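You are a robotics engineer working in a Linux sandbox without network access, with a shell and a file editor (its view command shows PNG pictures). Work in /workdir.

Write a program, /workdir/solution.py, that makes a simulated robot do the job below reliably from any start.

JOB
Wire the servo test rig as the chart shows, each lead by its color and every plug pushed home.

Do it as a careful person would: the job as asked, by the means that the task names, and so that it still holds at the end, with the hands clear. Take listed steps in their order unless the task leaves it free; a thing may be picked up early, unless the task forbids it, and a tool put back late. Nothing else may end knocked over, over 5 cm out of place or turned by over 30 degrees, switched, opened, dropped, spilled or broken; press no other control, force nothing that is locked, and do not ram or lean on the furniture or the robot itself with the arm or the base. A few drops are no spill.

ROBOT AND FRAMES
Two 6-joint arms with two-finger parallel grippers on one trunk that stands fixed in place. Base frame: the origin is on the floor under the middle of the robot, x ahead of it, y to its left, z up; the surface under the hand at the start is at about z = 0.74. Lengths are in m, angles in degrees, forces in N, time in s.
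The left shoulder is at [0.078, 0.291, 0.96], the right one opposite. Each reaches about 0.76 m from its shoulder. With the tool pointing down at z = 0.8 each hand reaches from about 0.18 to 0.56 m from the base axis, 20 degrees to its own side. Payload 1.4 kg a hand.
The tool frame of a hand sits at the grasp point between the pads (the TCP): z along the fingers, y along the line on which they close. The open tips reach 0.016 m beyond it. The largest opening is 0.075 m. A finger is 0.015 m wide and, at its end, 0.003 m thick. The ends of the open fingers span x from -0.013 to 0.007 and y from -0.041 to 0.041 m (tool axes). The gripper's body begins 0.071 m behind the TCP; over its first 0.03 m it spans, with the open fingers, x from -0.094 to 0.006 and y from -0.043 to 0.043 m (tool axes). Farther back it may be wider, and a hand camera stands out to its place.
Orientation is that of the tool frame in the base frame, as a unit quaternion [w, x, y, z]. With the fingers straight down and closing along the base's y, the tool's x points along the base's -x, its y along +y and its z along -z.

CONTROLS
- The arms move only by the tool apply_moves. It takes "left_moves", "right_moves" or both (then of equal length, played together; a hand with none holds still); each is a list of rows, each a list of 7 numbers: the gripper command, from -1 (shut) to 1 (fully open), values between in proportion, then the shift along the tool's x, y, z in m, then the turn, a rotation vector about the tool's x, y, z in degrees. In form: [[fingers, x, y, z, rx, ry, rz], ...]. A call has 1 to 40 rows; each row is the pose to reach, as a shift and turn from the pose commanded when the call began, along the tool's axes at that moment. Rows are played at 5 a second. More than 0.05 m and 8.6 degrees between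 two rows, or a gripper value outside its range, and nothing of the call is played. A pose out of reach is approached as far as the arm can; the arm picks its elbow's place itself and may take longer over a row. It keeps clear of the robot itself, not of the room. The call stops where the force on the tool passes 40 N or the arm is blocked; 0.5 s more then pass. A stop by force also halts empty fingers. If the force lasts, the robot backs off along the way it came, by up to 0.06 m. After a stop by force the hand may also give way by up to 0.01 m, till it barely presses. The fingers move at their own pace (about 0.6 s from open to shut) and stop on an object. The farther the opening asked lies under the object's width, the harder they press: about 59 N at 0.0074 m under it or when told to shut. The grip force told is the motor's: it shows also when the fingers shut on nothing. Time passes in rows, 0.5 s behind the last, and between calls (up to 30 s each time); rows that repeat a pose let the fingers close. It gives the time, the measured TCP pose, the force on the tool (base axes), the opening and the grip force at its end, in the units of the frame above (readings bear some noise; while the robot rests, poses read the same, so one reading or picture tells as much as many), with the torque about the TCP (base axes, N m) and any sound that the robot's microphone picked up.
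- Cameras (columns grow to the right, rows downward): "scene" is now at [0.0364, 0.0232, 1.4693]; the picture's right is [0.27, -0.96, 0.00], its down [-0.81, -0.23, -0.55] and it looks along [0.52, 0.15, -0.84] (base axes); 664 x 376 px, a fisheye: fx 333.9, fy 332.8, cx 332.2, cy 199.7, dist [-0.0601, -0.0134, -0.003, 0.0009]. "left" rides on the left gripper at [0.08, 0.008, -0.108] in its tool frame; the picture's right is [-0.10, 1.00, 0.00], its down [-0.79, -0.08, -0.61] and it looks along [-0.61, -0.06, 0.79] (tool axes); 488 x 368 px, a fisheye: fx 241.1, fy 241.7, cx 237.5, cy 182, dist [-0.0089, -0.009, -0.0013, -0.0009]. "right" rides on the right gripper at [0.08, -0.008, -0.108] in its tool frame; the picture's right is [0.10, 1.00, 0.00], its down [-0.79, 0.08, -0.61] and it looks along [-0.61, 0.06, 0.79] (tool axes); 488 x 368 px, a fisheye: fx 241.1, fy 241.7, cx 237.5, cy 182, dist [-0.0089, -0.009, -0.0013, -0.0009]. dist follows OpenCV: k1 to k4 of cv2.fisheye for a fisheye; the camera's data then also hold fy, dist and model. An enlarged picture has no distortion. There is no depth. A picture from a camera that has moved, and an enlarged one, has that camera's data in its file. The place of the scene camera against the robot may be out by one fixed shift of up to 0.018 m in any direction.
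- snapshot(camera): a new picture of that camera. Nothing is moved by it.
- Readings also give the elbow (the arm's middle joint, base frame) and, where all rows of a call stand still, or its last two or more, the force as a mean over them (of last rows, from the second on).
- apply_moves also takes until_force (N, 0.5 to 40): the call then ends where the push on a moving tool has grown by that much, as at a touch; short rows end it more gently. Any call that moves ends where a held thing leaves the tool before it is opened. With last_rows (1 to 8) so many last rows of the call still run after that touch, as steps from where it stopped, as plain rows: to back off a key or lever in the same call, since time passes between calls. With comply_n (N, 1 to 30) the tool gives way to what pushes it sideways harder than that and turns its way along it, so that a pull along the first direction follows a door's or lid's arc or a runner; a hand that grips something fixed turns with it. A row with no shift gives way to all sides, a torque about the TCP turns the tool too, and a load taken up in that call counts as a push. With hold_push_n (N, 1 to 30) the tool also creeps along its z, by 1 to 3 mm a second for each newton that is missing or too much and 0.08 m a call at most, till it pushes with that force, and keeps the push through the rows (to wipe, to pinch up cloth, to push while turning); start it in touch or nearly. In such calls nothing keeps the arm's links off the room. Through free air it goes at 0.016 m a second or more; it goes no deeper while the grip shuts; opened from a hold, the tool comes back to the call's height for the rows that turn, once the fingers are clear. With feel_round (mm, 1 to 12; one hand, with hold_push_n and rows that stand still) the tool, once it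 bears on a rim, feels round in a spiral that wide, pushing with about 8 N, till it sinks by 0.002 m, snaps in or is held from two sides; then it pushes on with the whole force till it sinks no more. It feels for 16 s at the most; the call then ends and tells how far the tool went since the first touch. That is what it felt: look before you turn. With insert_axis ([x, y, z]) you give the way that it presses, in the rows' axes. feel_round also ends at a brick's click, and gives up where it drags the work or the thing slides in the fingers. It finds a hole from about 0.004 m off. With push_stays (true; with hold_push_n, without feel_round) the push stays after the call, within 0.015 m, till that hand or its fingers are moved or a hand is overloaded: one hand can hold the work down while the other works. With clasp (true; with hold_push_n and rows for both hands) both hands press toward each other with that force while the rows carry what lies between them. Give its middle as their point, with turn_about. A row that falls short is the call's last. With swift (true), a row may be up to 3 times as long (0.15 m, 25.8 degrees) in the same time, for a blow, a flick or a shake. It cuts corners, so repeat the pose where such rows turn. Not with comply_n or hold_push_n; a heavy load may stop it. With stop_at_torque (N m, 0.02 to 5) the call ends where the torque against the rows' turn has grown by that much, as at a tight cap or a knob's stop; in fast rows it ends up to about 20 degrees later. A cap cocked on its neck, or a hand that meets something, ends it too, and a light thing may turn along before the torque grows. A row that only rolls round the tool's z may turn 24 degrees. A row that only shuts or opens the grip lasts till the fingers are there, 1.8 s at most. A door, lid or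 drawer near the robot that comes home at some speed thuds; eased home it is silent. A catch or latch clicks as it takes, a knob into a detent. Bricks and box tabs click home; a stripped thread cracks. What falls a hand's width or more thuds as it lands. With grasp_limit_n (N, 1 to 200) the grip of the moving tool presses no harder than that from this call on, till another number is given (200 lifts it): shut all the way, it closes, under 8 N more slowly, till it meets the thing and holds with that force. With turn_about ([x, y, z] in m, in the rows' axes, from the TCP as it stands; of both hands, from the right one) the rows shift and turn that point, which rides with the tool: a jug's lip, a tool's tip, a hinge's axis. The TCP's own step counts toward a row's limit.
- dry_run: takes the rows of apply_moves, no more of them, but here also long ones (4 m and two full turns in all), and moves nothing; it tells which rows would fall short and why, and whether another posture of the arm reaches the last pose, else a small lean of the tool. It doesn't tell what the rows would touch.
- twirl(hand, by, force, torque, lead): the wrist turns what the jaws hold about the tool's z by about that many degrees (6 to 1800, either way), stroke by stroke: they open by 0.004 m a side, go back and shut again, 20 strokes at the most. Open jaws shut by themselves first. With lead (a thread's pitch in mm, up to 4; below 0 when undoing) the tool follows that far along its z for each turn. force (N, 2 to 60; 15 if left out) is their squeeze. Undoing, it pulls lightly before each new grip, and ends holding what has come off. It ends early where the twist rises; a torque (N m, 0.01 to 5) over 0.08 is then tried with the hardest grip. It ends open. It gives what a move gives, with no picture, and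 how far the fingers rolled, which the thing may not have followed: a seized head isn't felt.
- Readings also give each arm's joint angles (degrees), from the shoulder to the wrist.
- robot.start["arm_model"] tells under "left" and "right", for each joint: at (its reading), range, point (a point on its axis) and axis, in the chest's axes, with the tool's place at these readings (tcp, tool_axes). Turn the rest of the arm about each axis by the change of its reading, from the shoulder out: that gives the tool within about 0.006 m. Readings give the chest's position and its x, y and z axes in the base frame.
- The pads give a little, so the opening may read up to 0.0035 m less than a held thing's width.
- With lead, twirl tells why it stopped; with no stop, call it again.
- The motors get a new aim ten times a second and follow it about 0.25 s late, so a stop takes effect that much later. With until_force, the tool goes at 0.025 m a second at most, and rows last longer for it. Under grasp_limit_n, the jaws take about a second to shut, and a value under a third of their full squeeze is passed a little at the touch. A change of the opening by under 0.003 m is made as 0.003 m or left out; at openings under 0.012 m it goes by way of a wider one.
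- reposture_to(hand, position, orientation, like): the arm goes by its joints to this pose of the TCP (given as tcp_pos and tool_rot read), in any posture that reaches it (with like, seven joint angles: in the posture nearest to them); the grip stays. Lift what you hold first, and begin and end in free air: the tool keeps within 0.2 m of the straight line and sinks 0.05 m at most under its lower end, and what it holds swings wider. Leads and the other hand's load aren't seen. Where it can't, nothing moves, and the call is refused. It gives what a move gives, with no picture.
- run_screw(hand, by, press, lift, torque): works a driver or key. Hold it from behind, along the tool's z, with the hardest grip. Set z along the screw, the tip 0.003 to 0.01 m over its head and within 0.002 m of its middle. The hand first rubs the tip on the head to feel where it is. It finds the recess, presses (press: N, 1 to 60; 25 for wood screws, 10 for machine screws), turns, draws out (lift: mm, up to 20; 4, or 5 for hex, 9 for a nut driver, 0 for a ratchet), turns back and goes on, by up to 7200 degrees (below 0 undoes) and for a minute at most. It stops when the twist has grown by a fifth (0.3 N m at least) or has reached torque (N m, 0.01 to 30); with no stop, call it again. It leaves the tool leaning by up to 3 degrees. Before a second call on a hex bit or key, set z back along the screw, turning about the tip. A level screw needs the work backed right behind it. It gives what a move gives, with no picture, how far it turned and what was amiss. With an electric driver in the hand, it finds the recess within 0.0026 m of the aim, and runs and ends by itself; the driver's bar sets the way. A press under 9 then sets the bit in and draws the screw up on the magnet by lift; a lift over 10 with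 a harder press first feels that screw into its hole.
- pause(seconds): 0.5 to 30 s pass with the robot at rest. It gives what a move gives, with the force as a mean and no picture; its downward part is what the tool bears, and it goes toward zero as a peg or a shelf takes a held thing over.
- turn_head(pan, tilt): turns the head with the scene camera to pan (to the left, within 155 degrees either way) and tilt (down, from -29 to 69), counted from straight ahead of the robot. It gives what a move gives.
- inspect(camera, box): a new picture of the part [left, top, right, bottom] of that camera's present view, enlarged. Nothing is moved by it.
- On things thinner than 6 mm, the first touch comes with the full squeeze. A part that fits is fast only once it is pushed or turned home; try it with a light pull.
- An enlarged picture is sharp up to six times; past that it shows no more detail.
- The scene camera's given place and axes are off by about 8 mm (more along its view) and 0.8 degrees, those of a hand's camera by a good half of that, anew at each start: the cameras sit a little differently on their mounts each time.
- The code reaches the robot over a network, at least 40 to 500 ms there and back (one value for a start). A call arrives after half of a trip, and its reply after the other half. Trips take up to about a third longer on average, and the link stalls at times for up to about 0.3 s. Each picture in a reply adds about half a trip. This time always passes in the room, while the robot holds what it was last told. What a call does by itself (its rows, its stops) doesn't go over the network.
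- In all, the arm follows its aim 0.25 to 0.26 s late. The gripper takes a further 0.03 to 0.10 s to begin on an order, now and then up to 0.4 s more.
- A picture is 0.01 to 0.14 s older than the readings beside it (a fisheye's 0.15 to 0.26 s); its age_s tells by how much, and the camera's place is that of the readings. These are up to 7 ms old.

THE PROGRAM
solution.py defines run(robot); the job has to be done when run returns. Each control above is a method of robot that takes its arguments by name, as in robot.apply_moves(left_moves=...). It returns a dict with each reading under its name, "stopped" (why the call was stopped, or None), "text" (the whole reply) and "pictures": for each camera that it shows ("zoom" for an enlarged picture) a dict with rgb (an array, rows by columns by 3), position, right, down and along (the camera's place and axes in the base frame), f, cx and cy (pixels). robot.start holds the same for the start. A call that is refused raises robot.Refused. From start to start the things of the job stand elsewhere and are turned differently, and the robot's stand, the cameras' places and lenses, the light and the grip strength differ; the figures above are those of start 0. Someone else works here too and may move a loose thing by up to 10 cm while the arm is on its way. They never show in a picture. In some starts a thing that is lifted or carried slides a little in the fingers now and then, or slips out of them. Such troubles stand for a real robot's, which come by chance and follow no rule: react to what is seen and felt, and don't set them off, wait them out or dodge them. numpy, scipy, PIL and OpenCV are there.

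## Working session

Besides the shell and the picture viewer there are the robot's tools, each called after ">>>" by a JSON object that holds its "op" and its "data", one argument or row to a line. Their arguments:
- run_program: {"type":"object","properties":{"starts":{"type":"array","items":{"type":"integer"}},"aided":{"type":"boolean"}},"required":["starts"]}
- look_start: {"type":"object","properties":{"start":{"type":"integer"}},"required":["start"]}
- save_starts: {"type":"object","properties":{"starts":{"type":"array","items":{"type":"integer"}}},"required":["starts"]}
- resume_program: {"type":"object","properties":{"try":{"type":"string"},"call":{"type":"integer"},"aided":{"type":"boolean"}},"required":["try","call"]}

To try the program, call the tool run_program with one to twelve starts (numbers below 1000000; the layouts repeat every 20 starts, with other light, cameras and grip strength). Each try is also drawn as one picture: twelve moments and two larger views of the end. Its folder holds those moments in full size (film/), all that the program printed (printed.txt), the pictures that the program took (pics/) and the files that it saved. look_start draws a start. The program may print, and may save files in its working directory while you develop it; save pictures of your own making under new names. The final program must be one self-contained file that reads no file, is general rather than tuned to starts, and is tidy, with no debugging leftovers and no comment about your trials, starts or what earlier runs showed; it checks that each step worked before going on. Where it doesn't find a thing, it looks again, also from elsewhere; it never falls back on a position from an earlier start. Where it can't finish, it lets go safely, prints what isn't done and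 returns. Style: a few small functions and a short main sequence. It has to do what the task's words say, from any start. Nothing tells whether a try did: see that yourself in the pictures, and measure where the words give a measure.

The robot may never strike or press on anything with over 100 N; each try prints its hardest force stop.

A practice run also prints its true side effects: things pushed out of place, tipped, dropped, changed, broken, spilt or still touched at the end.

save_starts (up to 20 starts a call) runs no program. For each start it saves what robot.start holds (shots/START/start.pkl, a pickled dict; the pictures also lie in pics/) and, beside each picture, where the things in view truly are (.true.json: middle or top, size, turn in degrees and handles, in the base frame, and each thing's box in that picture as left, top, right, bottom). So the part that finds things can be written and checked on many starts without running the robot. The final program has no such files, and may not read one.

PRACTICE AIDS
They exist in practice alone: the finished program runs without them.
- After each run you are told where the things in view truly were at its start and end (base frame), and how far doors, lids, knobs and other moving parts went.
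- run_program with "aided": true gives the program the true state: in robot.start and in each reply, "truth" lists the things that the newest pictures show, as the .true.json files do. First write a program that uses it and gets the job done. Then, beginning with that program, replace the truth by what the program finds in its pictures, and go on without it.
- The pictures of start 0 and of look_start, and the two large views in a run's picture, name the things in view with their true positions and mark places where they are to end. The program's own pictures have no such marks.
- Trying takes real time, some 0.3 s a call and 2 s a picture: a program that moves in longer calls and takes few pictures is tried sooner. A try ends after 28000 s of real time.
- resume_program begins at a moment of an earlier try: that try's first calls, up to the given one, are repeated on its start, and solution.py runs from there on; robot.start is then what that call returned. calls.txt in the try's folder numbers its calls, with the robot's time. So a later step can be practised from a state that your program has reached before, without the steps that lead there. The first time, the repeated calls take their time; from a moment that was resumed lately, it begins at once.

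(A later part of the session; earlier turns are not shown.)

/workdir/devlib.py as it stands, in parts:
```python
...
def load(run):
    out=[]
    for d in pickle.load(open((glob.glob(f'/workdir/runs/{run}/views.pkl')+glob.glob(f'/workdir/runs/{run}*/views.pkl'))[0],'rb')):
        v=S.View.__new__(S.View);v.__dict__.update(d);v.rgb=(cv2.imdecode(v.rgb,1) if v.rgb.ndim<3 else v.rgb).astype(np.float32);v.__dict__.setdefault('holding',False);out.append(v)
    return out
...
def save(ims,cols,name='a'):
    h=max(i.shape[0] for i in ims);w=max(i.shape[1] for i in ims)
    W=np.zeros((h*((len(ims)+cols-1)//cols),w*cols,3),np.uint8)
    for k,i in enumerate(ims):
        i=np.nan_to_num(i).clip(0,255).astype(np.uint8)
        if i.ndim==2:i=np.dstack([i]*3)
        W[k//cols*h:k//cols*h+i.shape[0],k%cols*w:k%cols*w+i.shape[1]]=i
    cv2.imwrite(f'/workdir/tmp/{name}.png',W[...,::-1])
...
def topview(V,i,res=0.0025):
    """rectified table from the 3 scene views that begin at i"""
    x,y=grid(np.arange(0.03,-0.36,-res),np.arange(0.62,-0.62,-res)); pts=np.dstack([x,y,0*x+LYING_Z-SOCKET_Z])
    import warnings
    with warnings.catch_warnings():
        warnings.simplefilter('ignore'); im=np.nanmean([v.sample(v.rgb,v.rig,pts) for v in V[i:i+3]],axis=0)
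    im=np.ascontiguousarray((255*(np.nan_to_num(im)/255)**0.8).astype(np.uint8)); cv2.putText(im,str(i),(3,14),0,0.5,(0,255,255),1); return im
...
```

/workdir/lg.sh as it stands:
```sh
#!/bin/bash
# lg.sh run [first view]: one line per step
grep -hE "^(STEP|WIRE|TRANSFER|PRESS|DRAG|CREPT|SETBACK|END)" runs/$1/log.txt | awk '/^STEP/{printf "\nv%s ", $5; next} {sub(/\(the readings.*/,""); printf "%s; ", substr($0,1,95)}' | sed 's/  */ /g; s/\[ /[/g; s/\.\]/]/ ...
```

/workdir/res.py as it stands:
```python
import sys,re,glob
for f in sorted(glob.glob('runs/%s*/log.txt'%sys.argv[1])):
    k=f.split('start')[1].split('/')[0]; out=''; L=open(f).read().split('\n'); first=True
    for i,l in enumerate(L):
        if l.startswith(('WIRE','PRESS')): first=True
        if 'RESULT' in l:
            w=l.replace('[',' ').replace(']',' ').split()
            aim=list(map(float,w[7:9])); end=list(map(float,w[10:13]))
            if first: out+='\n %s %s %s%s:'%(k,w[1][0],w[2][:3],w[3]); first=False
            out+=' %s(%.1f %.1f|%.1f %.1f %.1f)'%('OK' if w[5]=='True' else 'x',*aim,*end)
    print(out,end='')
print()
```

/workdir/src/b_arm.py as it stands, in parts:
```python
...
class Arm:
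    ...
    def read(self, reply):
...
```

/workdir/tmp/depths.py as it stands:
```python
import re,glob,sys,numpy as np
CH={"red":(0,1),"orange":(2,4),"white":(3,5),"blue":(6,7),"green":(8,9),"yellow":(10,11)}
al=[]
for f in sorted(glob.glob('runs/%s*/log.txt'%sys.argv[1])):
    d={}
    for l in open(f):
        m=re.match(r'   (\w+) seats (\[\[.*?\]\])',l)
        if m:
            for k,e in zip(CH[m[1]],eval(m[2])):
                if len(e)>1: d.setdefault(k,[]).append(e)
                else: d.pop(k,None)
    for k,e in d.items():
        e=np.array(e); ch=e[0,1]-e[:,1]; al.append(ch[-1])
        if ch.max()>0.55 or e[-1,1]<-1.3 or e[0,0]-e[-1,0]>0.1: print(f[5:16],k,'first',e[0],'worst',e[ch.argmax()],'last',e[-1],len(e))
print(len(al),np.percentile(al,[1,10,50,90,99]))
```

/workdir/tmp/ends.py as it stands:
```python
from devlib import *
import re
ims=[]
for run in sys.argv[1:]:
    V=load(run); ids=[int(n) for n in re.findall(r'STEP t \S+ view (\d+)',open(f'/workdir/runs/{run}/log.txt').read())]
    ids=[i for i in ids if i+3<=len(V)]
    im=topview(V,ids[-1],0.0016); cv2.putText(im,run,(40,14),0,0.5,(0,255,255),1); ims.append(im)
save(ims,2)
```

>>> {"op": "run_program", "data": {
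  "starts": [80,82,84,86,88,89,92,93,94,97,98,99],
  "aided": false
}}

```text
start 80: the program ran to its end; ended at 1552 s after 787 calls; force stops 0; side effects: none; picture: runs/030_start80/film.png
truly, at the start (base frame, m): red lead middle [0.355, 0.222, 0.748]; red plug middle [0.423, 0.297, 0.747], turned -60.0 degrees; red plug middle [0.457, 0.238, 0.747], turned -60.0 degrees; orange lead middle [0.37, -0.027, 0.743]; orange plug middle [0.468, 0.011, 0.747], turned -88.0 degrees; orange plug middle [0.47, -0.057, 0.747], turned -88.0 degrees; white lead middle [0.321, -0.26, 0.743]; white plug middle [0.419, -0.229, 0.747], turned -91.0 degrees; white plug middle [0.418, -0.297, 0.747], turned -91.0 degrees; blue lead middle [0.247, 0.269, 0.743]; blue plug middle [0.335, 0.328, 0.747], turned -75.0 degrees; blue plug middle [0.352, 0.262, 0.747], turned -75.0 degrees; green lead middle [0.305, -0.169, 0.743]; green plug middle [0.401, -0.125, 0.747], turned -84.0 degrees; green plug middle [0.408, -0.193, 0.747], turned -84.0 degrees; yellow lead middle [0.3, 0.074, 0.743]
truly, at the end (base frame, m): red lead middle [0.41, 0.36, 0.763]; red plug middle [0.505, 0.39, 0.776], turned -90.0 degrees; red plug middle [0.505, 0.319, 0.776], turned -90.0 degrees; orange lead middle [0.415, 0.188, 0.757]; orange plug middle [0.504, 0.271, 0.775], turned -90.0 degrees; orange plug middle [0.505, 0.105, 0.776], turned -90.0 degrees; white lead middle [0.412, 0.123, 0.759]; white plug middle [0.504, 0.19, 0.776], turned -90.0 degrees; white plug middle [0.504, 0.055, 0.776], turned -90.0 degrees; blue lead middle [0.409, -0.024, 0.759]; blue plug middle [0.506, 0.005, 0.776], turned -90.0 degrees; blue plug middle [0.506, -0.066, 0.776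], turned -90.0 degrees; green lead middle [0.409, -0.142, 0.759]; green plug middle [0.507, -0.114, 0.776], turned -90.0 degrees; green plug middle [0.507, -0.176, 0.776], turned -90.0 degrees; yellow lead middle [0.408, -0.261, 0.759]
All twelve plugs have snapped home and are seen in their sockets.

start 82: the program ran to its end; ended at 1692 s after 816 calls; force stops 0; side effects: none; picture: runs/030_start82/film.png
truly, at the start (base frame, m): red lead middle [0.378, 0.316, 0.743]; red plug middle [0.476, 0.353, 0.747], turned -88.0 degrees; red plug middle [0.478, 0.285, 0.747], turned -88.0 degrees; orange lead middle [0.29, -0.027, 0.743]; orange plug middle [0.391, 0.001, 0.747], turned -93.0 degrees; orange plug middle [0.387, -0.067, 0.747], turned -93.0 degrees; white lead middle [0.226, -0.208, 0.742]; white plug middle [0.318, -0.159, 0.747], turned -81.0 degrees; white plug middle [0.328, -0.227, 0.747], turned -81.0 degrees; blue lead middle [0.258, 0.387, 0.743]; blue plug middle [0.364, 0.382, 0.747], turned -112.0 degrees; blue plug middle [0.339, 0.319, 0.747], turned -111.0 degrees; green lead middle [0.365, -0.165, 0.743]; green plug middle [0.459, -0.13, 0.747], turned -79.0 degrees; green plug middle [0.471, -0.197, 0.747], turned -80.0 degrees; yellow lead middle [0.361, 0.173, 0.743]
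truly, at the end (base frame, m): red lead middle [0.408, 0.357, 0.759]; red plug middle [0.505, 0.39, 0.776], turned -90.0 degrees; red plug middle [0.505, 0.319, 0.776], turned -89.0 degrees; orange lead middle [0.415, 0.188, 0.758]; orange plug middle [0.505, 0.271, 0.776], turned -90.0 degrees; orange plug middle [0.505, 0.105, 0.776], turned -90.0 degrees; white lead middle [0.412, 0.119, 0.759]; white plug middle [0.505, 0.19, 0.776], turned -90.0 degrees; white plug middle [0.504, 0.055, 0.776], turned -91.0 degrees; blue lead middle [0.409, -0.026, 0.759]; blue plug middle [0.506, 0.005, 0.776], turned -90.0 degrees; blue plug middle [0.506, -0.066, 0.776], turned -89.0 degrees; green lead middle [0.456, -0.098, 0.768]; green plug middle [0.506, -0.113, 0.776], turned -91.0 degrees; green plug middle [0.506, -0.176, 0.776], turned -90.0 degrees; yellow lead middle [0.408, -0.261, 0.758]
All twelve plugs have snapped home and are seen in their sockets.

start 84: the program ran to its end; ended at 1493 s after 758 calls; force stops 0; side effects: none; picture: runs/030_start84/film.png
truly, at the start (base frame, m): red lead middle [0.233, 0.41, 0.743]; red plug middle [0.336, 0.394, 0.747], turned -118.0 degrees; red plug middle [0.304, 0.334, 0.747], turned -118.0 degrees; orange lead middle [0.261, 0.122, 0.743]; orange plug middle [0.347, 0.182, 0.747], turned -74.0 degrees; orange plug middle [0.366, 0.116, 0.747], turned -74.0 degrees; white lead middle [0.275, -0.151, 0.743]; white plug middle [0.376, -0.128, 0.747], turned -96.0 degrees; white plug middle [0.369, -0.195, 0.747], turned -96.0 degrees; blue lead middle [0.22, 0.547, 0.743]; blue plug middle [0.318, 0.588, 0.747], turned -86.0 degrees; blue plug middle [0.323, 0.521, 0.747], turned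 -86.0 degrees; green lead middle [0.281, -0.055, 0.743]; green plug middle [0.357, 0.018, 0.747], turned -65.0 degrees; green plug middle [0.386, -0.043, 0.747], turned -65.0 degrees; yellow lead middle [0.293, 0.317, 0.743]
truly, at the end (base frame, m): red lead middle [0.358, 0.51, 0.758]; red plug middle [0.454, 0.54, 0.776], turned -90.0 degrees; red plug middle [0.455, 0.469, 0.776], turned -90.0 degrees; orange lead middle [0.365, 0.337, 0.758]; orange plug middle [0.455, 0.421, 0.776], turned -90.0 degrees; orange plug middle [0.455, 0.255, 0.776], turned -91.0 degrees; white lead middle [0.362, 0.274, 0.759]; white plug middle [0.454, 0.34, 0.776], turned -90.0 degrees; white plug middle [0.454, 0.205, 0.776], turned -90.0 degrees; blue lead middle [0.359, 0.115, 0.759]; blue plug middle [0.456, 0.155, 0.776], turned -90.0 degrees; blue plug middle [0.456, 0.084, 0.776], turned -90.0 degrees; green lead middle [0.359, 0.012, 0.758]; green plug middle [0.456, 0.036, 0.776], turned -90.0 degrees; green plug middle [0.456, -0.026, 0.776], turned -90.0 degrees; yellow lead middle [0.359, -0.105, 0.759]
All twelve plugs have snapped home and are seen in their sockets.

start 86: the program ran to its end; ended at 1772 s after 893 calls; force stops 0; side effects: none; picture: runs/030_start86/film.png
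truly, at the start (base frame, m): red lead middle [0.359, 0.278, 0.743]; red plug middle [0.446, 0.337, 0.747], turned -75.0 degrees; red plug middle [0.464, 0.271, 0.747], turned -75.0 degrees; orange lead middle [0.315, 0.084, 0.743]; orange plug middle [0.418, 0.068, 0.747], turned -118.0 degrees; orange plug middle [0.387, 0.008, 0.747], turned -118.0 degrees; white lead middle [0.253, -0.183, 0.744]; white plug middle [0.355, -0.176, 0.747], turned -105.0 degrees; white plug middle [0.34, -0.241, 0.747], turned -103.0 degrees; blue lead middle [0.248, 0.392, 0.743]; blue plug middle [0.336, 0.451, 0.747], turned -75.0 degrees; blue plug middle [0.354, 0.386, 0.747], turned -75.0 degrees; green lead middle [0.248, -0.104, 0.744]; green plug middle [0.334, -0.042, 0.747], turned -74.0 degrees; green plug middle [0.353, -0.108, 0.747], turned -73.0 degrees; yellow lead middle [0.313, 0.194, 0.743]
truly, at the end (base frame, m): red lead middle [0.408, 0.408, 0.759]; red plug middle [0.505, 0.44, 0.776], turned -90.0 degrees; red plug middle [0.505, 0.369, 0.776], turned -90.0 degrees; orange lead middle [0.482, 0.247, 0.77]; orange plug middle [0.505, 0.321, 0.776], turned -90.0 degrees; orange plug middle [0.505, 0.155, 0.776], turned -91.0 degrees; white lead middle [0.412, 0.173, 0.759]; white plug middle [0.504, 0.24, 0.776], turned -90.0 degrees; white plug middle [0.504, 0.105, 0.776], turned -90.0 degrees; blue lead middle [0.409, 0.014, 0.759]; blue plug middle [0.507, 0.055, 0.776], turned -90.0 degrees; blue plug middle [0.506, -0.016, 0.776], turned -90.0 degrees; green lead middle [0.48, -0.132, 0.772]; green plug middle [0.506, -0.064, 0.776], turned -90.0 degrees; green plug middle [0.506, -0.126, 0.776], turned 90.0 degrees; yellow lead middle [0.408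, -0.212, 0.759]
All twelve plugs have snapped home and are seen in their sockets.

start 88: the program ran to its end; ended at 1525 s after 826 calls; force stops 0; side effects: none; picture: runs/030_start88/film.png
truly, at the start (base frame, m): red lead middle [0.274, 0.306, 0.743]; red plug middle [0.349, 0.383, 0.747], turned -60.0 degrees; red plug middle [0.373, 0.322, 0.747], turned -62.0 degrees; orange lead middle [0.379, 0.117, 0.743]; orange plug middle [0.463, 0.186, 0.747], turned -79.0 degrees; orange plug middle [0.476, 0.119, 0.747], turned -79.0 degrees; white lead middle [0.298, -0.258, 0.743]; white plug middle [0.364, -0.179, 0.747], turned -59.0 degrees; white plug middle [0.399, -0.237, 0.747], turned -59.0 degrees; blue lead middle [0.356, 0.431, 0.743]; blue plug middle [0.438, 0.494, 0.747], turned -67.0 degrees; blue plug middle [0.465, 0.432, 0.747], turned -67.0 degrees; green lead middle [0.263, -0.041, 0.743]; green plug middle [0.364, -0.009, 0.747], turned -91.0 degrees; green plug middle [0.363, -0.077, 0.747], turned -91.0 degrees; yellow lead middle [0.285, 0.202, 0.743]
truly, at the end (base frame, m): red lead middle [0.408, 0.457, 0.759]; red plug middle [0.504, 0.49, 0.776], turned -90.0 degrees; red plug middle [0.505, 0.419, 0.776], turned -89.0 degrees; orange lead middle [0.417, 0.28, 0.758]; orange plug middle [0.504, 0.371, 0.776], turned -90.0 degrees; orange plug middle [0.505, 0.205, 0.776], turned -90.0 degrees; white lead middle [0.412, 0.224, 0.758]; white plug middle [0.504, 0.29, 0.776], turned -90.0 degrees; white plug middle [0.504, 0.155, 0.776], turned -90.0 degrees; blue lead middle [0.408, 0.074, 0.759]; blue plug middle [0.506, 0.105, 0.776], turned -90.0 degrees; blue plug middle [0.506, 0.034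, 0.776], turned -90.0 degrees; green lead middle [0.409, -0.045, 0.759]; green plug middle [0.507, -0.014, 0.776], turned -90.0 degrees; green plug middle [0.506, -0.076, 0.776], turned -90.0 degrees; yellow lead middle [0.408, -0.161, 0.759]
All twelve plugs have snapped home and are seen in their sockets.

start 89: the program ran to its end; ended at 1447 s after 707 calls; force stops 0; side effects: none; picture: runs/030_start89/film.png
truly, at the start (base frame, m): red lead middle [0.319, 0.335, 0.743]; red plug middle [0.404, 0.396, 0.747], turned -73.0 degrees; red plug middle [0.423, 0.331, 0.747], turned -73.0 degrees; orange lead middle [0.359, 0.098, 0.743]; orange plug middle [0.46, 0.122, 0.747], turned -96.0 degrees; orange plug middle [0.454, 0.054, 0.747], turned -96.0 degrees; white lead middle [0.317, -0.148, 0.743]; white plug middle [0.421, -0.144, 0.747], turned -107.0 degrees; white plug middle [0.401, -0.209, 0.747], turned -107.0 degrees; blue lead middle [0.249, 0.46, 0.743]; blue plug middle [0.344, 0.507, 0.747], turned -82.0 degrees; blue plug middle [0.353, 0.44, 0.747], turned -82.0 degrees; green lead middle [0.28, -0.063, 0.743]; green plug middle [0.366, -0.001, 0.747], turned -73.0 degrees; green plug middle [0.386, -0.066, 0.747], turned -73.0 degrees; yellow lead middle [0.303, 0.197, 0.743]
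truly, at the end (base frame, m): red lead middle [0.408, 0.459, 0.759]; red plug middle [0.505, 0.49, 0.776], turned -90.0 degrees; red plug middle [0.505, 0.419, 0.776], turned -90.0 degrees; orange lead middle [0.415, 0.289, 0.758]; orange plug middle [0.504, 0.371, 0.776], turned -90.0 degrees; orange plug middle [0.505, 0.205, 0.776], turned -90.0 degrees; white lead middle [0.412, 0.223, 0.758]; white plug middle [0.504, 0.29, 0.776], turned -90.0 degrees; white plug middle [0.504, 0.155, 0.775], turned -90.0 degrees; blue lead middle [0.408, 0.067, 0.759]; blue plug middle [0.506, 0.105, 0.776], turned -90.0 degrees; blue plug middle [0.506, 0.034, 0.776], turned -90.0 degrees; green lead middle [0.409, -0.045, 0.76]; green plug middle [0.506, -0.014, 0.776], turned -90.0 degrees; green plug middle [0.506, -0.076, 0.776], turned -90.0 degrees; yellow lead middle [0.408, -0.161, 0.759]
All twelve plugs have snapped home and are seen in their sockets.

start 92: the program ran to its end; ended at 1655 s after 841 calls; force stops 1, the hardest at 40 N; side effects: none; picture: runs/030_start92/film.png
truly, at the start (base frame, m): red lead middle [0.302, 0.373, 0.743]; red plug middle [0.404, 0.35, 0.747], turned -121.0 degrees; red plug middle [0.368, 0.292, 0.747], turned -121.0 degrees; orange lead middle [0.293, 0.042, 0.743]; orange plug middle [0.375, 0.106, 0.747], turned -71.0 degrees; orange plug middle [0.397, 0.042, 0.747], turned -71.0 degrees; white lead middle [0.287, -0.12, 0.745]; white plug middle [0.397, -0.154, 0.747], turned -124.0 degrees; white plug middle [0.328, -0.21, 0.747], turned -128.0 degrees; blue lead middle [0.3, 0.484, 0.743]; blue plug middle [0.405, 0.492, 0.747], turned -105.0 degrees; blue plug middle [0.388, 0.426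, 0.747], turned -104.0 degrees; green lead middle [0.29, -0.091, 0.744]; green plug middle [0.368, -0.019, 0.747], turned -61.0 degrees; green plug middle [0.386, -0.067, 0.747], turned -56.0 degrees; yellow lead middle [0.243, 0.176, 0.743]
truly, at the end (base frame, m): red lead middle [0.358, 0.459, 0.759]; red plug middle [0.455, 0.49, 0.776], turned -90.0 degrees; red plug middle [0.455, 0.419, 0.776], turned -90.0 degrees; orange lead middle [0.365, 0.289, 0.758]; orange plug middle [0.454, 0.371, 0.776], turned -90.0 degrees; orange plug middle [0.455, 0.205, 0.776], turned -90.0 degrees; white lead middle [0.362, 0.228, 0.758]; white plug middle [0.454, 0.29, 0.776], turned -90.0 degrees; white plug middle [0.454, 0.155, 0.776], turned -90.0 degrees; blue lead middle [0.359, 0.064, 0.759]; blue plug middle [0.456, 0.105, 0.776], turned -90.0 degrees; blue plug middle [0.456, 0.034, 0.776], turned -90.0 degrees; green lead middle [0.36, -0.053, 0.76]; green plug middle [0.456, -0.014, 0.776], turned -90.0 degrees; green plug middle [0.456, -0.076, 0.776], turned -90.0 degrees; yellow lead middle [0.358, -0.159, 0.759]
All twelve plugs have snapped home and are seen in their sockets.

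start 93: the program ran to its end; ended at 1507 s after 805 calls; force stops 0; side effects: none; picture: runs/030_start93/film.png
truly, at the start (base frame, m): red lead middle [0.248, 0.172, 0.743]; red plug middle [0.341, 0.221, 0.747], turned -81.0 degrees; red plug middle [0.351, 0.153, 0.747], turned -81.0 degrees; orange lead middle [0.377, -0.13, 0.743]; orange plug middle [0.474, -0.092, 0.747], turned -87.0 degrees; orange plug middle [0.478, -0.16, 0.747], turned -87.0 degrees; white lead middle [0.35, -0.331, 0.743]; white plug middle [0.453, -0.339, 0.747], turned -113.0 degrees; white plug middle [0.427, -0.402, 0.747], turned -113.0 degrees; blue lead middle [0.265, 0.32, 0.743]; blue plug middle [0.37, 0.334, 0.747], turned -101.0 degrees; blue plug middle [0.356, 0.268, 0.747], turned -101.0 degrees; green lead middle [0.281, -0.214, 0.743]; green plug middle [0.359, -0.144, 0.747], turned -67.0 degrees; green plug middle [0.386, -0.206, 0.747], turned -67.0 degrees; yellow lead middle [0.36, 0.092, 0.743]
truly, at the end (base frame, m): red lead middle [0.408, 0.307, 0.759]; red plug middle [0.505, 0.34, 0.776], turned -90.0 degrees; red plug middle [0.505, 0.269, 0.776], turned -90.0 degrees; orange lead middle [0.415, 0.137, 0.757]; orange plug middle [0.504, 0.221, 0.775], turned -90.0 degrees; orange plug middle [0.505, 0.055, 0.776], turned -90.0 degrees; white lead middle [0.412, 0.068, 0.759]; white plug middle [0.504, 0.14, 0.776], turned -90.0 degrees; white plug middle [0.504, 0.005, 0.776], turned -90.0 degrees; blue lead middle [0.408, -0.077, 0.759]; blue plug middle [0.507, -0.045, 0.776], turned -90.0 degrees; blue plug middle [0.506, -0.116, 0.776], turned -89.0 degrees; green lead middle [0.409, -0.195, 0.76]; green plug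 middle [0.506, -0.164, 0.777], turned -91.0 degrees; green plug middle [0.507, -0.226, 0.776], turned -90.0 degrees; yellow lead middle [0.408, -0.311, 0.759]
All twelve plugs have snapped home and are seen in their sockets.

start 94: the program ran to its end; ended at 1889 s after 970 calls; force stops 0; side effects: none; picture: runs/030_start94/film.png
truly, at the start (base frame, m): red lead middle [0.363, 0.221, 0.745]; red plug middle [0.467, 0.235, 0.747], turned -105.0 degrees; red plug middle [0.45, 0.17, 0.747], turned -105.0 degrees; orange lead middle [0.322, -0.135, 0.743]; orange plug middle [0.405, -0.074, 0.747], turned -72.0 degrees; orange plug middle [0.427, -0.138, 0.747], turned -73.0 degrees; white lead middle [0.329, -0.353, 0.743]; white plug middle [0.424, -0.314, 0.747], turned -87.0 degrees; white plug middle [0.428, -0.382, 0.747], turned -87.0 degrees; blue lead middle [0.255, 0.241, 0.743]; blue plug middle [0.355, 0.275, 0.747], turned -90.0 degrees; blue plug middle [0.355, 0.207, 0.747], turned -90.0 degrees; green lead middle [0.309, -0.217, 0.743]; green plug middle [0.409, -0.181, 0.747], turned -88.0 degrees; green plug middle [0.409, -0.249, 0.747], turned -90.0 degrees; yellow lead middle [0.305, 0.12, 0.743]
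truly, at the end (base frame, m): red lead middle [0.419, 0.306, 0.762]; red plug middle [0.504, 0.34, 0.776], turned 90.0 degrees; red plug middle [0.505, 0.269, 0.776], turned 90.0 degrees; orange lead middle [0.415, 0.138, 0.758]; orange plug middle [0.504, 0.221, 0.775], turned -90.0 degrees; orange plug middle [0.505, 0.055, 0.776], turned -90.0 degrees; white lead middle [0.412, 0.068, 0.759]; white plug middle [0.504, 0.14, 0.776], turned -90.0 degrees; white plug middle [0.504, 0.005, 0.776], turned -90.0 degrees; blue lead middle [0.469, -0.13, 0.779]; blue plug middle [0.506, -0.045, 0.776], turned -90.0 degrees; blue plug middle [0.507, -0.116, 0.776], turned -90.0 degrees; green lead middle [0.409, -0.193, 0.758]; green plug middle [0.506, -0.164, 0.776], turned -90.0 degrees; green plug middle [0.506, -0.226, 0.776], turned -90.0 degrees; yellow lead middle [0.408, -0.312, 0.759]
All twelve plugs have snapped home and are seen in their sockets.

start 97: the program ran to its end; ended at 1946 s after 898 calls; force stops 0; side effects: none; picture: runs/030_start97/film.png
truly, at the start (base frame, m): red lead middle [0.301, 0.32, 0.743]; red plug middle [0.397, 0.362, 0.747], turned -85.0 degrees; red plug middle [0.402, 0.294, 0.747], turned -85.0 degrees; orange lead middle [0.246, -0.009, 0.744]; orange plug middle [0.331, 0.057, 0.747], turned -69.0 degrees; orange plug middle [0.347, -0.007, 0.747], turned -68.0 degrees; white lead middle [0.253, -0.236, 0.743]; white plug middle [0.356, -0.228, 0.747], turned -104.0 degrees; white plug middle [0.339, -0.294, 0.747], turned -104.0 degrees; blue lead middle [0.308, 0.445, 0.743]; blue plug middle [0.393, 0.509, 0.747], turned -72.0 degrees; blue plug middle [0.414, 0.444, 0.747], turned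 -72.0 degrees; green lead middle [0.242, -0.076, 0.744]; green plug middle [0.342, -0.073, 0.747], turned -106.0 degrees; green plug middle [0.337, -0.118, 0.747], turned -99.0 degrees; yellow lead middle [0.311, 0.179, 0.743]
truly, at the end (base frame, m): red lead middle [0.358, 0.408, 0.758]; red plug middle [0.455, 0.44, 0.775], turned -90.0 degrees; red plug middle [0.455, 0.369, 0.775], turned -89.0 degrees; orange lead middle [0.365, 0.238, 0.758]; orange plug middle [0.455, 0.321, 0.776], turned -90.0 degrees; orange plug middle [0.455, 0.155, 0.776], turned -90.0 degrees; white lead middle [0.362, 0.173, 0.758]; white plug middle [0.454, 0.24, 0.776], turned -90.0 degrees; white plug middle [0.454, 0.105, 0.776], turned -90.0 degrees; blue lead middle [0.359, 0.013, 0.758]; blue plug middle [0.456, 0.055, 0.776], turned -90.0 degrees; blue plug middle [0.456, -0.016, 0.776], turned -90.0 degrees; green lead middle [0.376, -0.116, 0.758]; green plug middle [0.456, -0.126, 0.776], turned -90.0 degrees; green plug middle [0.456, -0.065, 0.776], turned -89.0 degrees; yellow lead middle [0.358, -0.21, 0.759]
All twelve plugs have snapped home and are seen in their sockets.

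start 98: the program ran to its end; ended at 1861 s after 811 calls; force stops 0; side effects: none; picture: runs/030_start98/film.png
truly, at the start (base frame, m): red lead middle [0.344, 0.354, 0.743]; red plug middle [0.43, 0.413, 0.747], turned -75.0 degrees; red plug middle [0.448, 0.348, 0.747], turned -75.0 degrees; orange lead middle [0.338, 0.085, 0.744]; orange plug middle [0.429, 0.107, 0.747], turned -100.0 degrees; orange plug middle [0.442, 0.049, 0.747], turned -95.0 degrees; white lead middle [0.361, -0.207, 0.743]; white plug middle [0.464, -0.193, 0.747], turned -101.0 degrees; white plug middle [0.45, -0.26, 0.747], turned -101.0 degrees; blue lead middle [0.315, 0.531, 0.743]; blue plug middle [0.419, 0.553, 0.747], turned -97.0 degrees; blue plug middle [0.41, 0.485, 0.747], turned -97.0 degrees; green lead middle [0.338, -0.032, 0.743]; green plug middle [0.434, 0.01, 0.747], turned -85.0 degrees; green plug middle [0.44, -0.058, 0.747], turned -85.0 degrees; yellow lead middle [0.328, 0.158, 0.744]
truly, at the end (base frame, m): red lead middle [0.408, 0.458, 0.758]; red plug middle [0.504, 0.49, 0.776], turned -90.0 degrees; red plug middle [0.505, 0.419, 0.776], turned -90.0 degrees; orange lead middle [0.43, 0.288, 0.765]; orange plug middle [0.504, 0.371, 0.776], turned 91.0 degrees; orange plug middle [0.505, 0.205, 0.776], turned 90.0 degrees; white lead middle [0.412, 0.224, 0.758]; white plug middle [0.504, 0.29, 0.776], turned -90.0 degrees; white plug middle [0.504, 0.155, 0.776], turned -90.0 degrees; blue lead middle [0.408, 0.067, 0.759]; blue plug middle [0.506, 0.105, 0.776], turned -90.0 degrees; blue plug middle [0.506, 0.034, 0.776], turned -90.0 degrees; green lead middle [0.409, -0.045, 0.759]; green plug middle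 [0.506, -0.014, 0.776], turned -90.0 degrees; green plug middle [0.507, -0.076, 0.776], turned -90.0 degrees; yellow lead middle [0.408, -0.161, 0.759]
All twelve plugs have snapped home and are seen in their sockets.

start 99: the program ran to its end; ended at 1539 s after 760 calls; force stops 0; side effects: none; picture: runs/030_start99/film.png
truly, at the start (base frame, m): red lead middle [0.293, 0.328, 0.745]; red plug middle [0.39, 0.31, 0.747], turned -122.0 degrees; red plug middle [0.368, 0.25, 0.747], turned -117.0 degrees; orange lead middle [0.332, 0.01, 0.743]; orange plug middle [0.425, 0.035, 0.747], turned -84.0 degrees; orange plug middle [0.432, -0.033, 0.747], turned -84.0 degrees; white lead middle [0.32, -0.301, 0.743]; white plug middle [0.387, -0.222, 0.747], turned -59.0 degrees; white plug middle [0.422, -0.28, 0.747], turned -59.0 degrees; blue lead middle [0.327, 0.404, 0.744]; blue plug middle [0.427, 0.448, 0.747], turned -85.0 degrees; blue plug middle [0.428, 0.38, 0.747], turned -84.0 degrees; green lead middle [0.249, -0.114, 0.743]; green plug middle [0.32, -0.036, 0.747], turned -60.0 degrees; green plug middle [0.353, -0.095, 0.747], turned -60.0 degrees; yellow lead middle [0.309, 0.158, 0.743]
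truly, at the end (base frame, m): red lead middle [0.409, 0.413, 0.758]; red plug middle [0.505, 0.44, 0.776], turned -90.0 degrees; red plug middle [0.505, 0.369, 0.776], turned -90.0 degrees; orange lead middle [0.417, 0.247, 0.758]; orange plug middle [0.504, 0.321, 0.775], turned -90.0 degrees; orange plug middle [0.505, 0.155, 0.776], turned -90.0 degrees; white lead middle [0.412, 0.174, 0.759]; white plug middle [0.504, 0.24, 0.776], turned -90.0 degrees; white plug middle [0.505, 0.105, 0.776], turned -90.0 degrees; blue lead middle [0.409, 0.013, 0.758]; blue plug middle [0.507, 0.055, 0.776], turned -90.0 degrees; blue plug middle [0.506, -0.016, 0.776], turned -90.0 degrees; green lead middle [0.409, -0.095, 0.759]; green plug middle [0.507, -0.064, 0.776], turned -90.0 degrees; green plug middle [0.506, -0.126, 0.776], turned -90.0 degrees; yellow lead middle [0.408, -0.211, 0.759]
All twelve plugs have snapped home and are seen in their sockets.
```

```bash
cd /workdir && cp solution.py old/sol_030.py && cp -r src old/src11; for s in 80 82 84 86 88 89 92 93 94 97 98 99; do echo "== $s $(grep -c ^STEP runs/030_start$s/log.txt)"; ./lg.sh 030_start$s | grep -vE "^v[0-9]+ [TW] [a-z]+ \[[^;]*; $" | grep -v END | cut -c1-105; done; grep -H "risen\|pop\|out of reach" runs/030*/log.txt | cut -c1-150; python3 tmp/depths.py 030; python3 res.py 030 | grep " x(" ; ./py tmp/ends.py 030_start82 030_start86 030_start94 030_start97 030_start98 030_start92
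```

```text
== 80 17


== 82 17


== 84 20


== 86 26

v49 !! no hand can move the green plug; 
v52 !! no hand can take the green cable; 
v55 !! no hand can take the green cable; 
v58 !! no hand can take the green cable; 
v61 DRAG green [-45 -163] at [-114 -179.27] by [-80 0] right; 

== 88 18


== 89 18


== 92 23

v196 T white [-93 -418] >[-95 40] 0 r 0 -0.12; !! stopped in row 2 (right hand): the force on the tool pa

== 93 19

v199 W white [-133 121] >3 l b-20 0 0; !! does not meet the plate; 

== 94 27

v30 T blue [-101 358] >[-125 440] -55 l 2 0; !! covered; 
v133 W orange [-115 -71] >2 l b-8 -0 0; !! no fit
v195 !! no hand can move the blue plug; 
v198 DRAG blue [-40 -70] at [-96 -33.52] by [-69 -40 ] right; 
v201 CREPT blue 6 0 -3.0617288177160473; PRESS blue 6 left; 
v243 W white [-132 119] >3 l b-18 0 0; !! width; 

== 97 24

v43 W green [-105 -252] >8 r b31 0 0; !! covered; 
v53 DRAG green [-105 -252] at [-176 -262.69] by [-40 -69.28] right; 
v87 DRAG green [-94 -243] at [-101 -154.32] by [-0 -80] right; 

== 98 20

v198 W white [-121 -64] >5 l b-18 0 0; !! does not meet the plate; 

== 99 19

v49 T green [-202 -134] >[-125 -180] -1 r 1 0; !! has moved; 

runs/030_start84/log.txt:   risen 0 [ 342.19 -302.47  789.36]
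runs/030_start84/log.txt:   risen 1 [ 342.19 -302.47  789.36]
runs/030_start84/log.txt:   risen 2 [ 342.19 -302.47  789.36]
runs/030_start84/log.txt:   risen 3 [ 342.19 -302.47  789.36]
runs/030_start84/log.txt:   risen 0 [ 338.9  -227.25  789.78]
runs/030_start84/log.txt:   risen 1 [ 338.9  -227.25  789.78]
runs/030_start84/log.txt:   risen 2 [ 338.9  -227.25  789.78]
runs/030_start84/log.txt:   risen 3 [ 338.9  -227.25  789.78]
runs/030_start86/log.txt:   !! right 492.3 ['heard: pop']
runs/030_start92/log.txt:   risen 0 [ 341.44 -274.56  792.09]
runs/030_start92/log.txt:   risen 1 [ 341.44 -274.56  792.09]
runs/030_start92/log.txt:   risen 2 [ 341.44 -274.56  792.09]
runs/030_start92/log.txt:   risen 3 [ 341.44 -274.56  792.09]
runs/030_start92/log.txt:   risen 0 [ 343.04 -274.74  792.09]
runs/030_start92/log.txt:   risen 1 [ 343.04 -274.74  792.09]
runs/030_start92/log.txt:   risen 2 [ 343.04 -274.74  792.09]
runs/030_start92/log.txt:   risen 3 [ 343.04 -274.74  792.09]
runs/030_start94/log.txt:   !! left 1465.0 ['heard: pop']
runs/030_start97/log.txt:   risen 0 [ 337.46 -321.33  789.99]
runs/030_start97/log.txt:   risen 1 [ 337.46 -321.33  789.99]
runs/030_start97/log.txt:   risen 2 [ 337.46 -321.33  789.99]
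runs/030_start97/log.txt:   risen 3 [ 337.46 -321.33  789.99]
030_start80 10 first [0.78 0.9 ] worst [0.79 0.3 ] last [0.79 0.3 ] 8
030_start94 6 first [0.95 0.2 ] worst [ 0.91 -3.1 ] last [0.95 0.4 ] 10
144 [-0.471 -0.1    0.     0.1    0.5  ]
 80 r blu7: x(0.8 0.3|-9.1 0.2 0.5) x(-0.3 0.5|-5.0 0.4 2.4) x(0.4 -0.5|-4.0 0.2 -0.2) x(0.2 0.1|-2.0 0.2 0.1) OK(-0.8 1.2|-0.1 -0.1 0.6)
 82 l ora2: x(-0.3 -0.6|-4.8 -0.2 0.8) OK(-0.2 -0.1|0.2 -0.2 0.0)
 82 r blu7: x(-0.7 1.3|-13.6 -7.5 -5.1) OK(0.1 0.6|0.5 0.1 0.6)
 82 l whi5: x(0.5 0.6|-8.2 1.8 -2.0) OK(-0.5 0.7|0.9 0.0 -0.1)
 88 r yel11: x(-0.8 0.2|-13.4 -3.5 -2.7) OK(-0.6 1.1|0.4 -0.5 1.1)
 88 l whi3: x(0.6 0.1|-7.9 2.1 -0.1) x(0.4 -0.1|-9.0 -2.5 -1.2) OK(-0.3 1.2|1.1 0.2 1.9)
```

View /workdir/tmp/a.png

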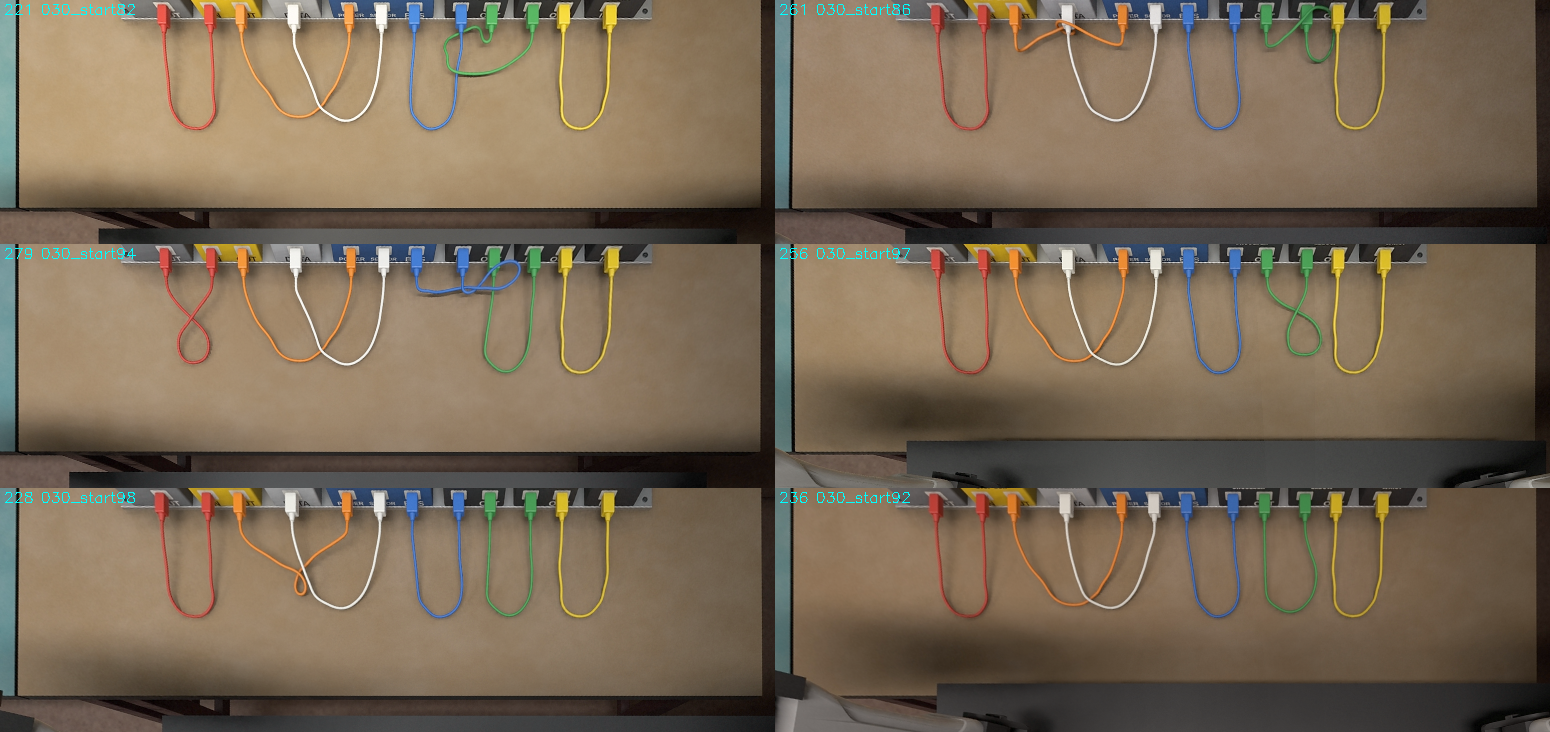

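```bash
cd /workdir && awk '/view 196 /,/SETBACK/' runs/030_start92/log.txt | grep -v seats | cut -c1-130; ./lg.sh 030_start86 | head -14; ./lg.sh 030_start94 180; ./lg.sh 030_start82 | head -12; awk '/view 64 /,/pop/' runs/030_start86/log.txt | grep -v seats | cut -c1-130 | tail -12; cat > tmp/q.py <<'E'
from devlib import *
ims=[]
for run,ids in (('030_start86',(36,49,64,79)),('030_start94',(178,195,198,201)),('030_start82',(None,))):
    import re
    V=load(run); st=[int(n) for n in re.findall(r'STEP t \S+ view (\d+)',open(f'/workdir/runs/{run}/log.txt').read())]
    ids=st[3:7] if ids[0] is None else [min(st,key=lambda s:abs(s-i)) for i in ids]
    ims+=[topview(V,i,0.0016) for i in ids]
save(ims,2)
E
./py tmp/q.py
```

```text
STEP t 1366.8 view 196 wired [0, 1, 2, 4, 6, 7, 8, 9, 10, 11]
TRANSFER white [ -93. -418.] -> [-95.  40.] 0 right 0 -0.12
   find0.02 #199 white score 0.95 share 0.97 [ 368.67 -272.55  743.77] [ 1.16 -0.49] -2.1
   find0.10 #199 white score 0.95 share 0.97 [ 368.88 -272.53  743.45] [ 1.35 -1.31] -2.2
   chosen #199 white score 0.94 share 0.00 [ 368.67 -272.55  743.77] [1.16 0.  ] -2.1
   find0.02 #200 white score 0.54 share 0.70 [ 377.92 -270.68  739.81] [ 1.26 -6.1 ] -0.7
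   pick miss 0 [-6.35 -4.91  7.21  0.2   6.51 -2.04]
   find0.02 #201 white score 0.58 share 0.62 [ 377.1  -271.29  740.74] [ 0.27 -4.2 ] -0.7
   pick miss 4 [ 1.77  0.57  1.92  0.12 -2.26  0.01]
   !! right 1405.2 ['stopped in row 2 (right hand): the force on the tool passed its limit at 40 N (the readings are from after th
SETBACK white stopped in row 2 (right hand): the force on the tool passed its limit at 40 N (the readings are from after the stop)

v11 T white [-180 -339] >[-95 -500] 0 r 1 0; 
v17 T white [-101 -267] >[-95 -420] 0 r 0 0; 
v23 T blue [-185 355] >[-95 500] 0 l 1 0; 
v29 T blue [-141 294] >[-95 420] 0 l 0 0; 
v35 W green [-217 -207] >8 r b28 0 0; 
v49 !! no hand can move the green plug; 
v52 !! no hand can take the green cable; 
v55 !! no hand can take the green cable; 
v58 !! no hand can take the green cable; 
v61 DRAG green [-45 -163] at [-114 -179.27] by [-80 0] right; 
v64 W green [-94 -153] >8 r b28 0 0; 
v81 W green [-116 5] >9 r b21 0 0; 
v96 T white [-135 -128] >[-155 -320] -29 l 0 0; 
v189 T blue [-77 -145] >[-95 -60] 2 l 0 0; 
v195 !! no hand can move the blue plug; 
v198 DRAG blue [-40 -70] at [-96 -33.52] by [-69 -40 ] right; 
v201 CREPT blue 6 0 -3.0617288177160473; PRESS blue 6 left; 
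v216 W blue [-63 4] >7 r b24 0 0; 
v230 W white [-95 -493] >5 r b36 0 0; 
v243 W white [-132 119] >3 l b-18 0 0; !! width; 
v258 T white [-125 123] >[-95 160] 2 l 1 0; 
v264 W white [-93 158] >3 l b-18 0 0; 
v279 END t 1888.4; 


v11 T blue [-157 335] >[-95 480] -1 l 0 0; 
v17 T blue [-171 274] >[-95 420] -1 l 0 0; 
v23 T white [-191 -274] >[-95 -500] -1 r 1 0.12; 
v29 W green [-63 -178] >8 r b22 0 0; 
v42 W green [-51 -245] >9 r b15 0 0; 
v55 W red [-44 305] >0 l b11 0 0; 
v72 W red [-73 244] >1 l b2 0 0; 
v86 W yellow [-94 44] >11 r b0 0 -25; 
v101 W yellow [-87 -237] >10 r b9 0 0; 
v116 W orange [-130 -47] >2 l b-4 -0 0; 
v132 W orange [-139 104] >4 l b-24 0 0; 
   rig fit 259 10 10 med 0.011 bias 0.19 [-1.28 -0.06 -0.39  0.09  0.   -0.02]
   rig fit 259 10 10 med 0.010 bias 0.19 [-1.29 -0.06 -0.39  0.09  0.   -0.04]
   tip [-3.93  3.23 -2.7 ]
   swung to [ 0.01  0.47 -0.18]
   !! left 1763.8 ['heard: snap']
   pressed 26 [14.19  0.4   0.77] True
   rig fit 260 7 7 med 0.007 bias 0.03 [ 1.08  0.42  0.44  0.05 -0.   -0.  ]
   rig fit 260 7 7 med 0.004 bias 0.02 [ 1.09 -0.58 -0.56  0.06 -0.    0.01]
   tip [13.12 -0.02  0.34]
   RESULT left blue 6 26 True aim [ 0.47 -0.18] end [ 1.12 -0.02  0.34]
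STEP t 1771.8 view 261 wired [0, 1, 2, 3, 4, 5, 6, 7, 8, 9, 10, 11]
END t 1771.8
```

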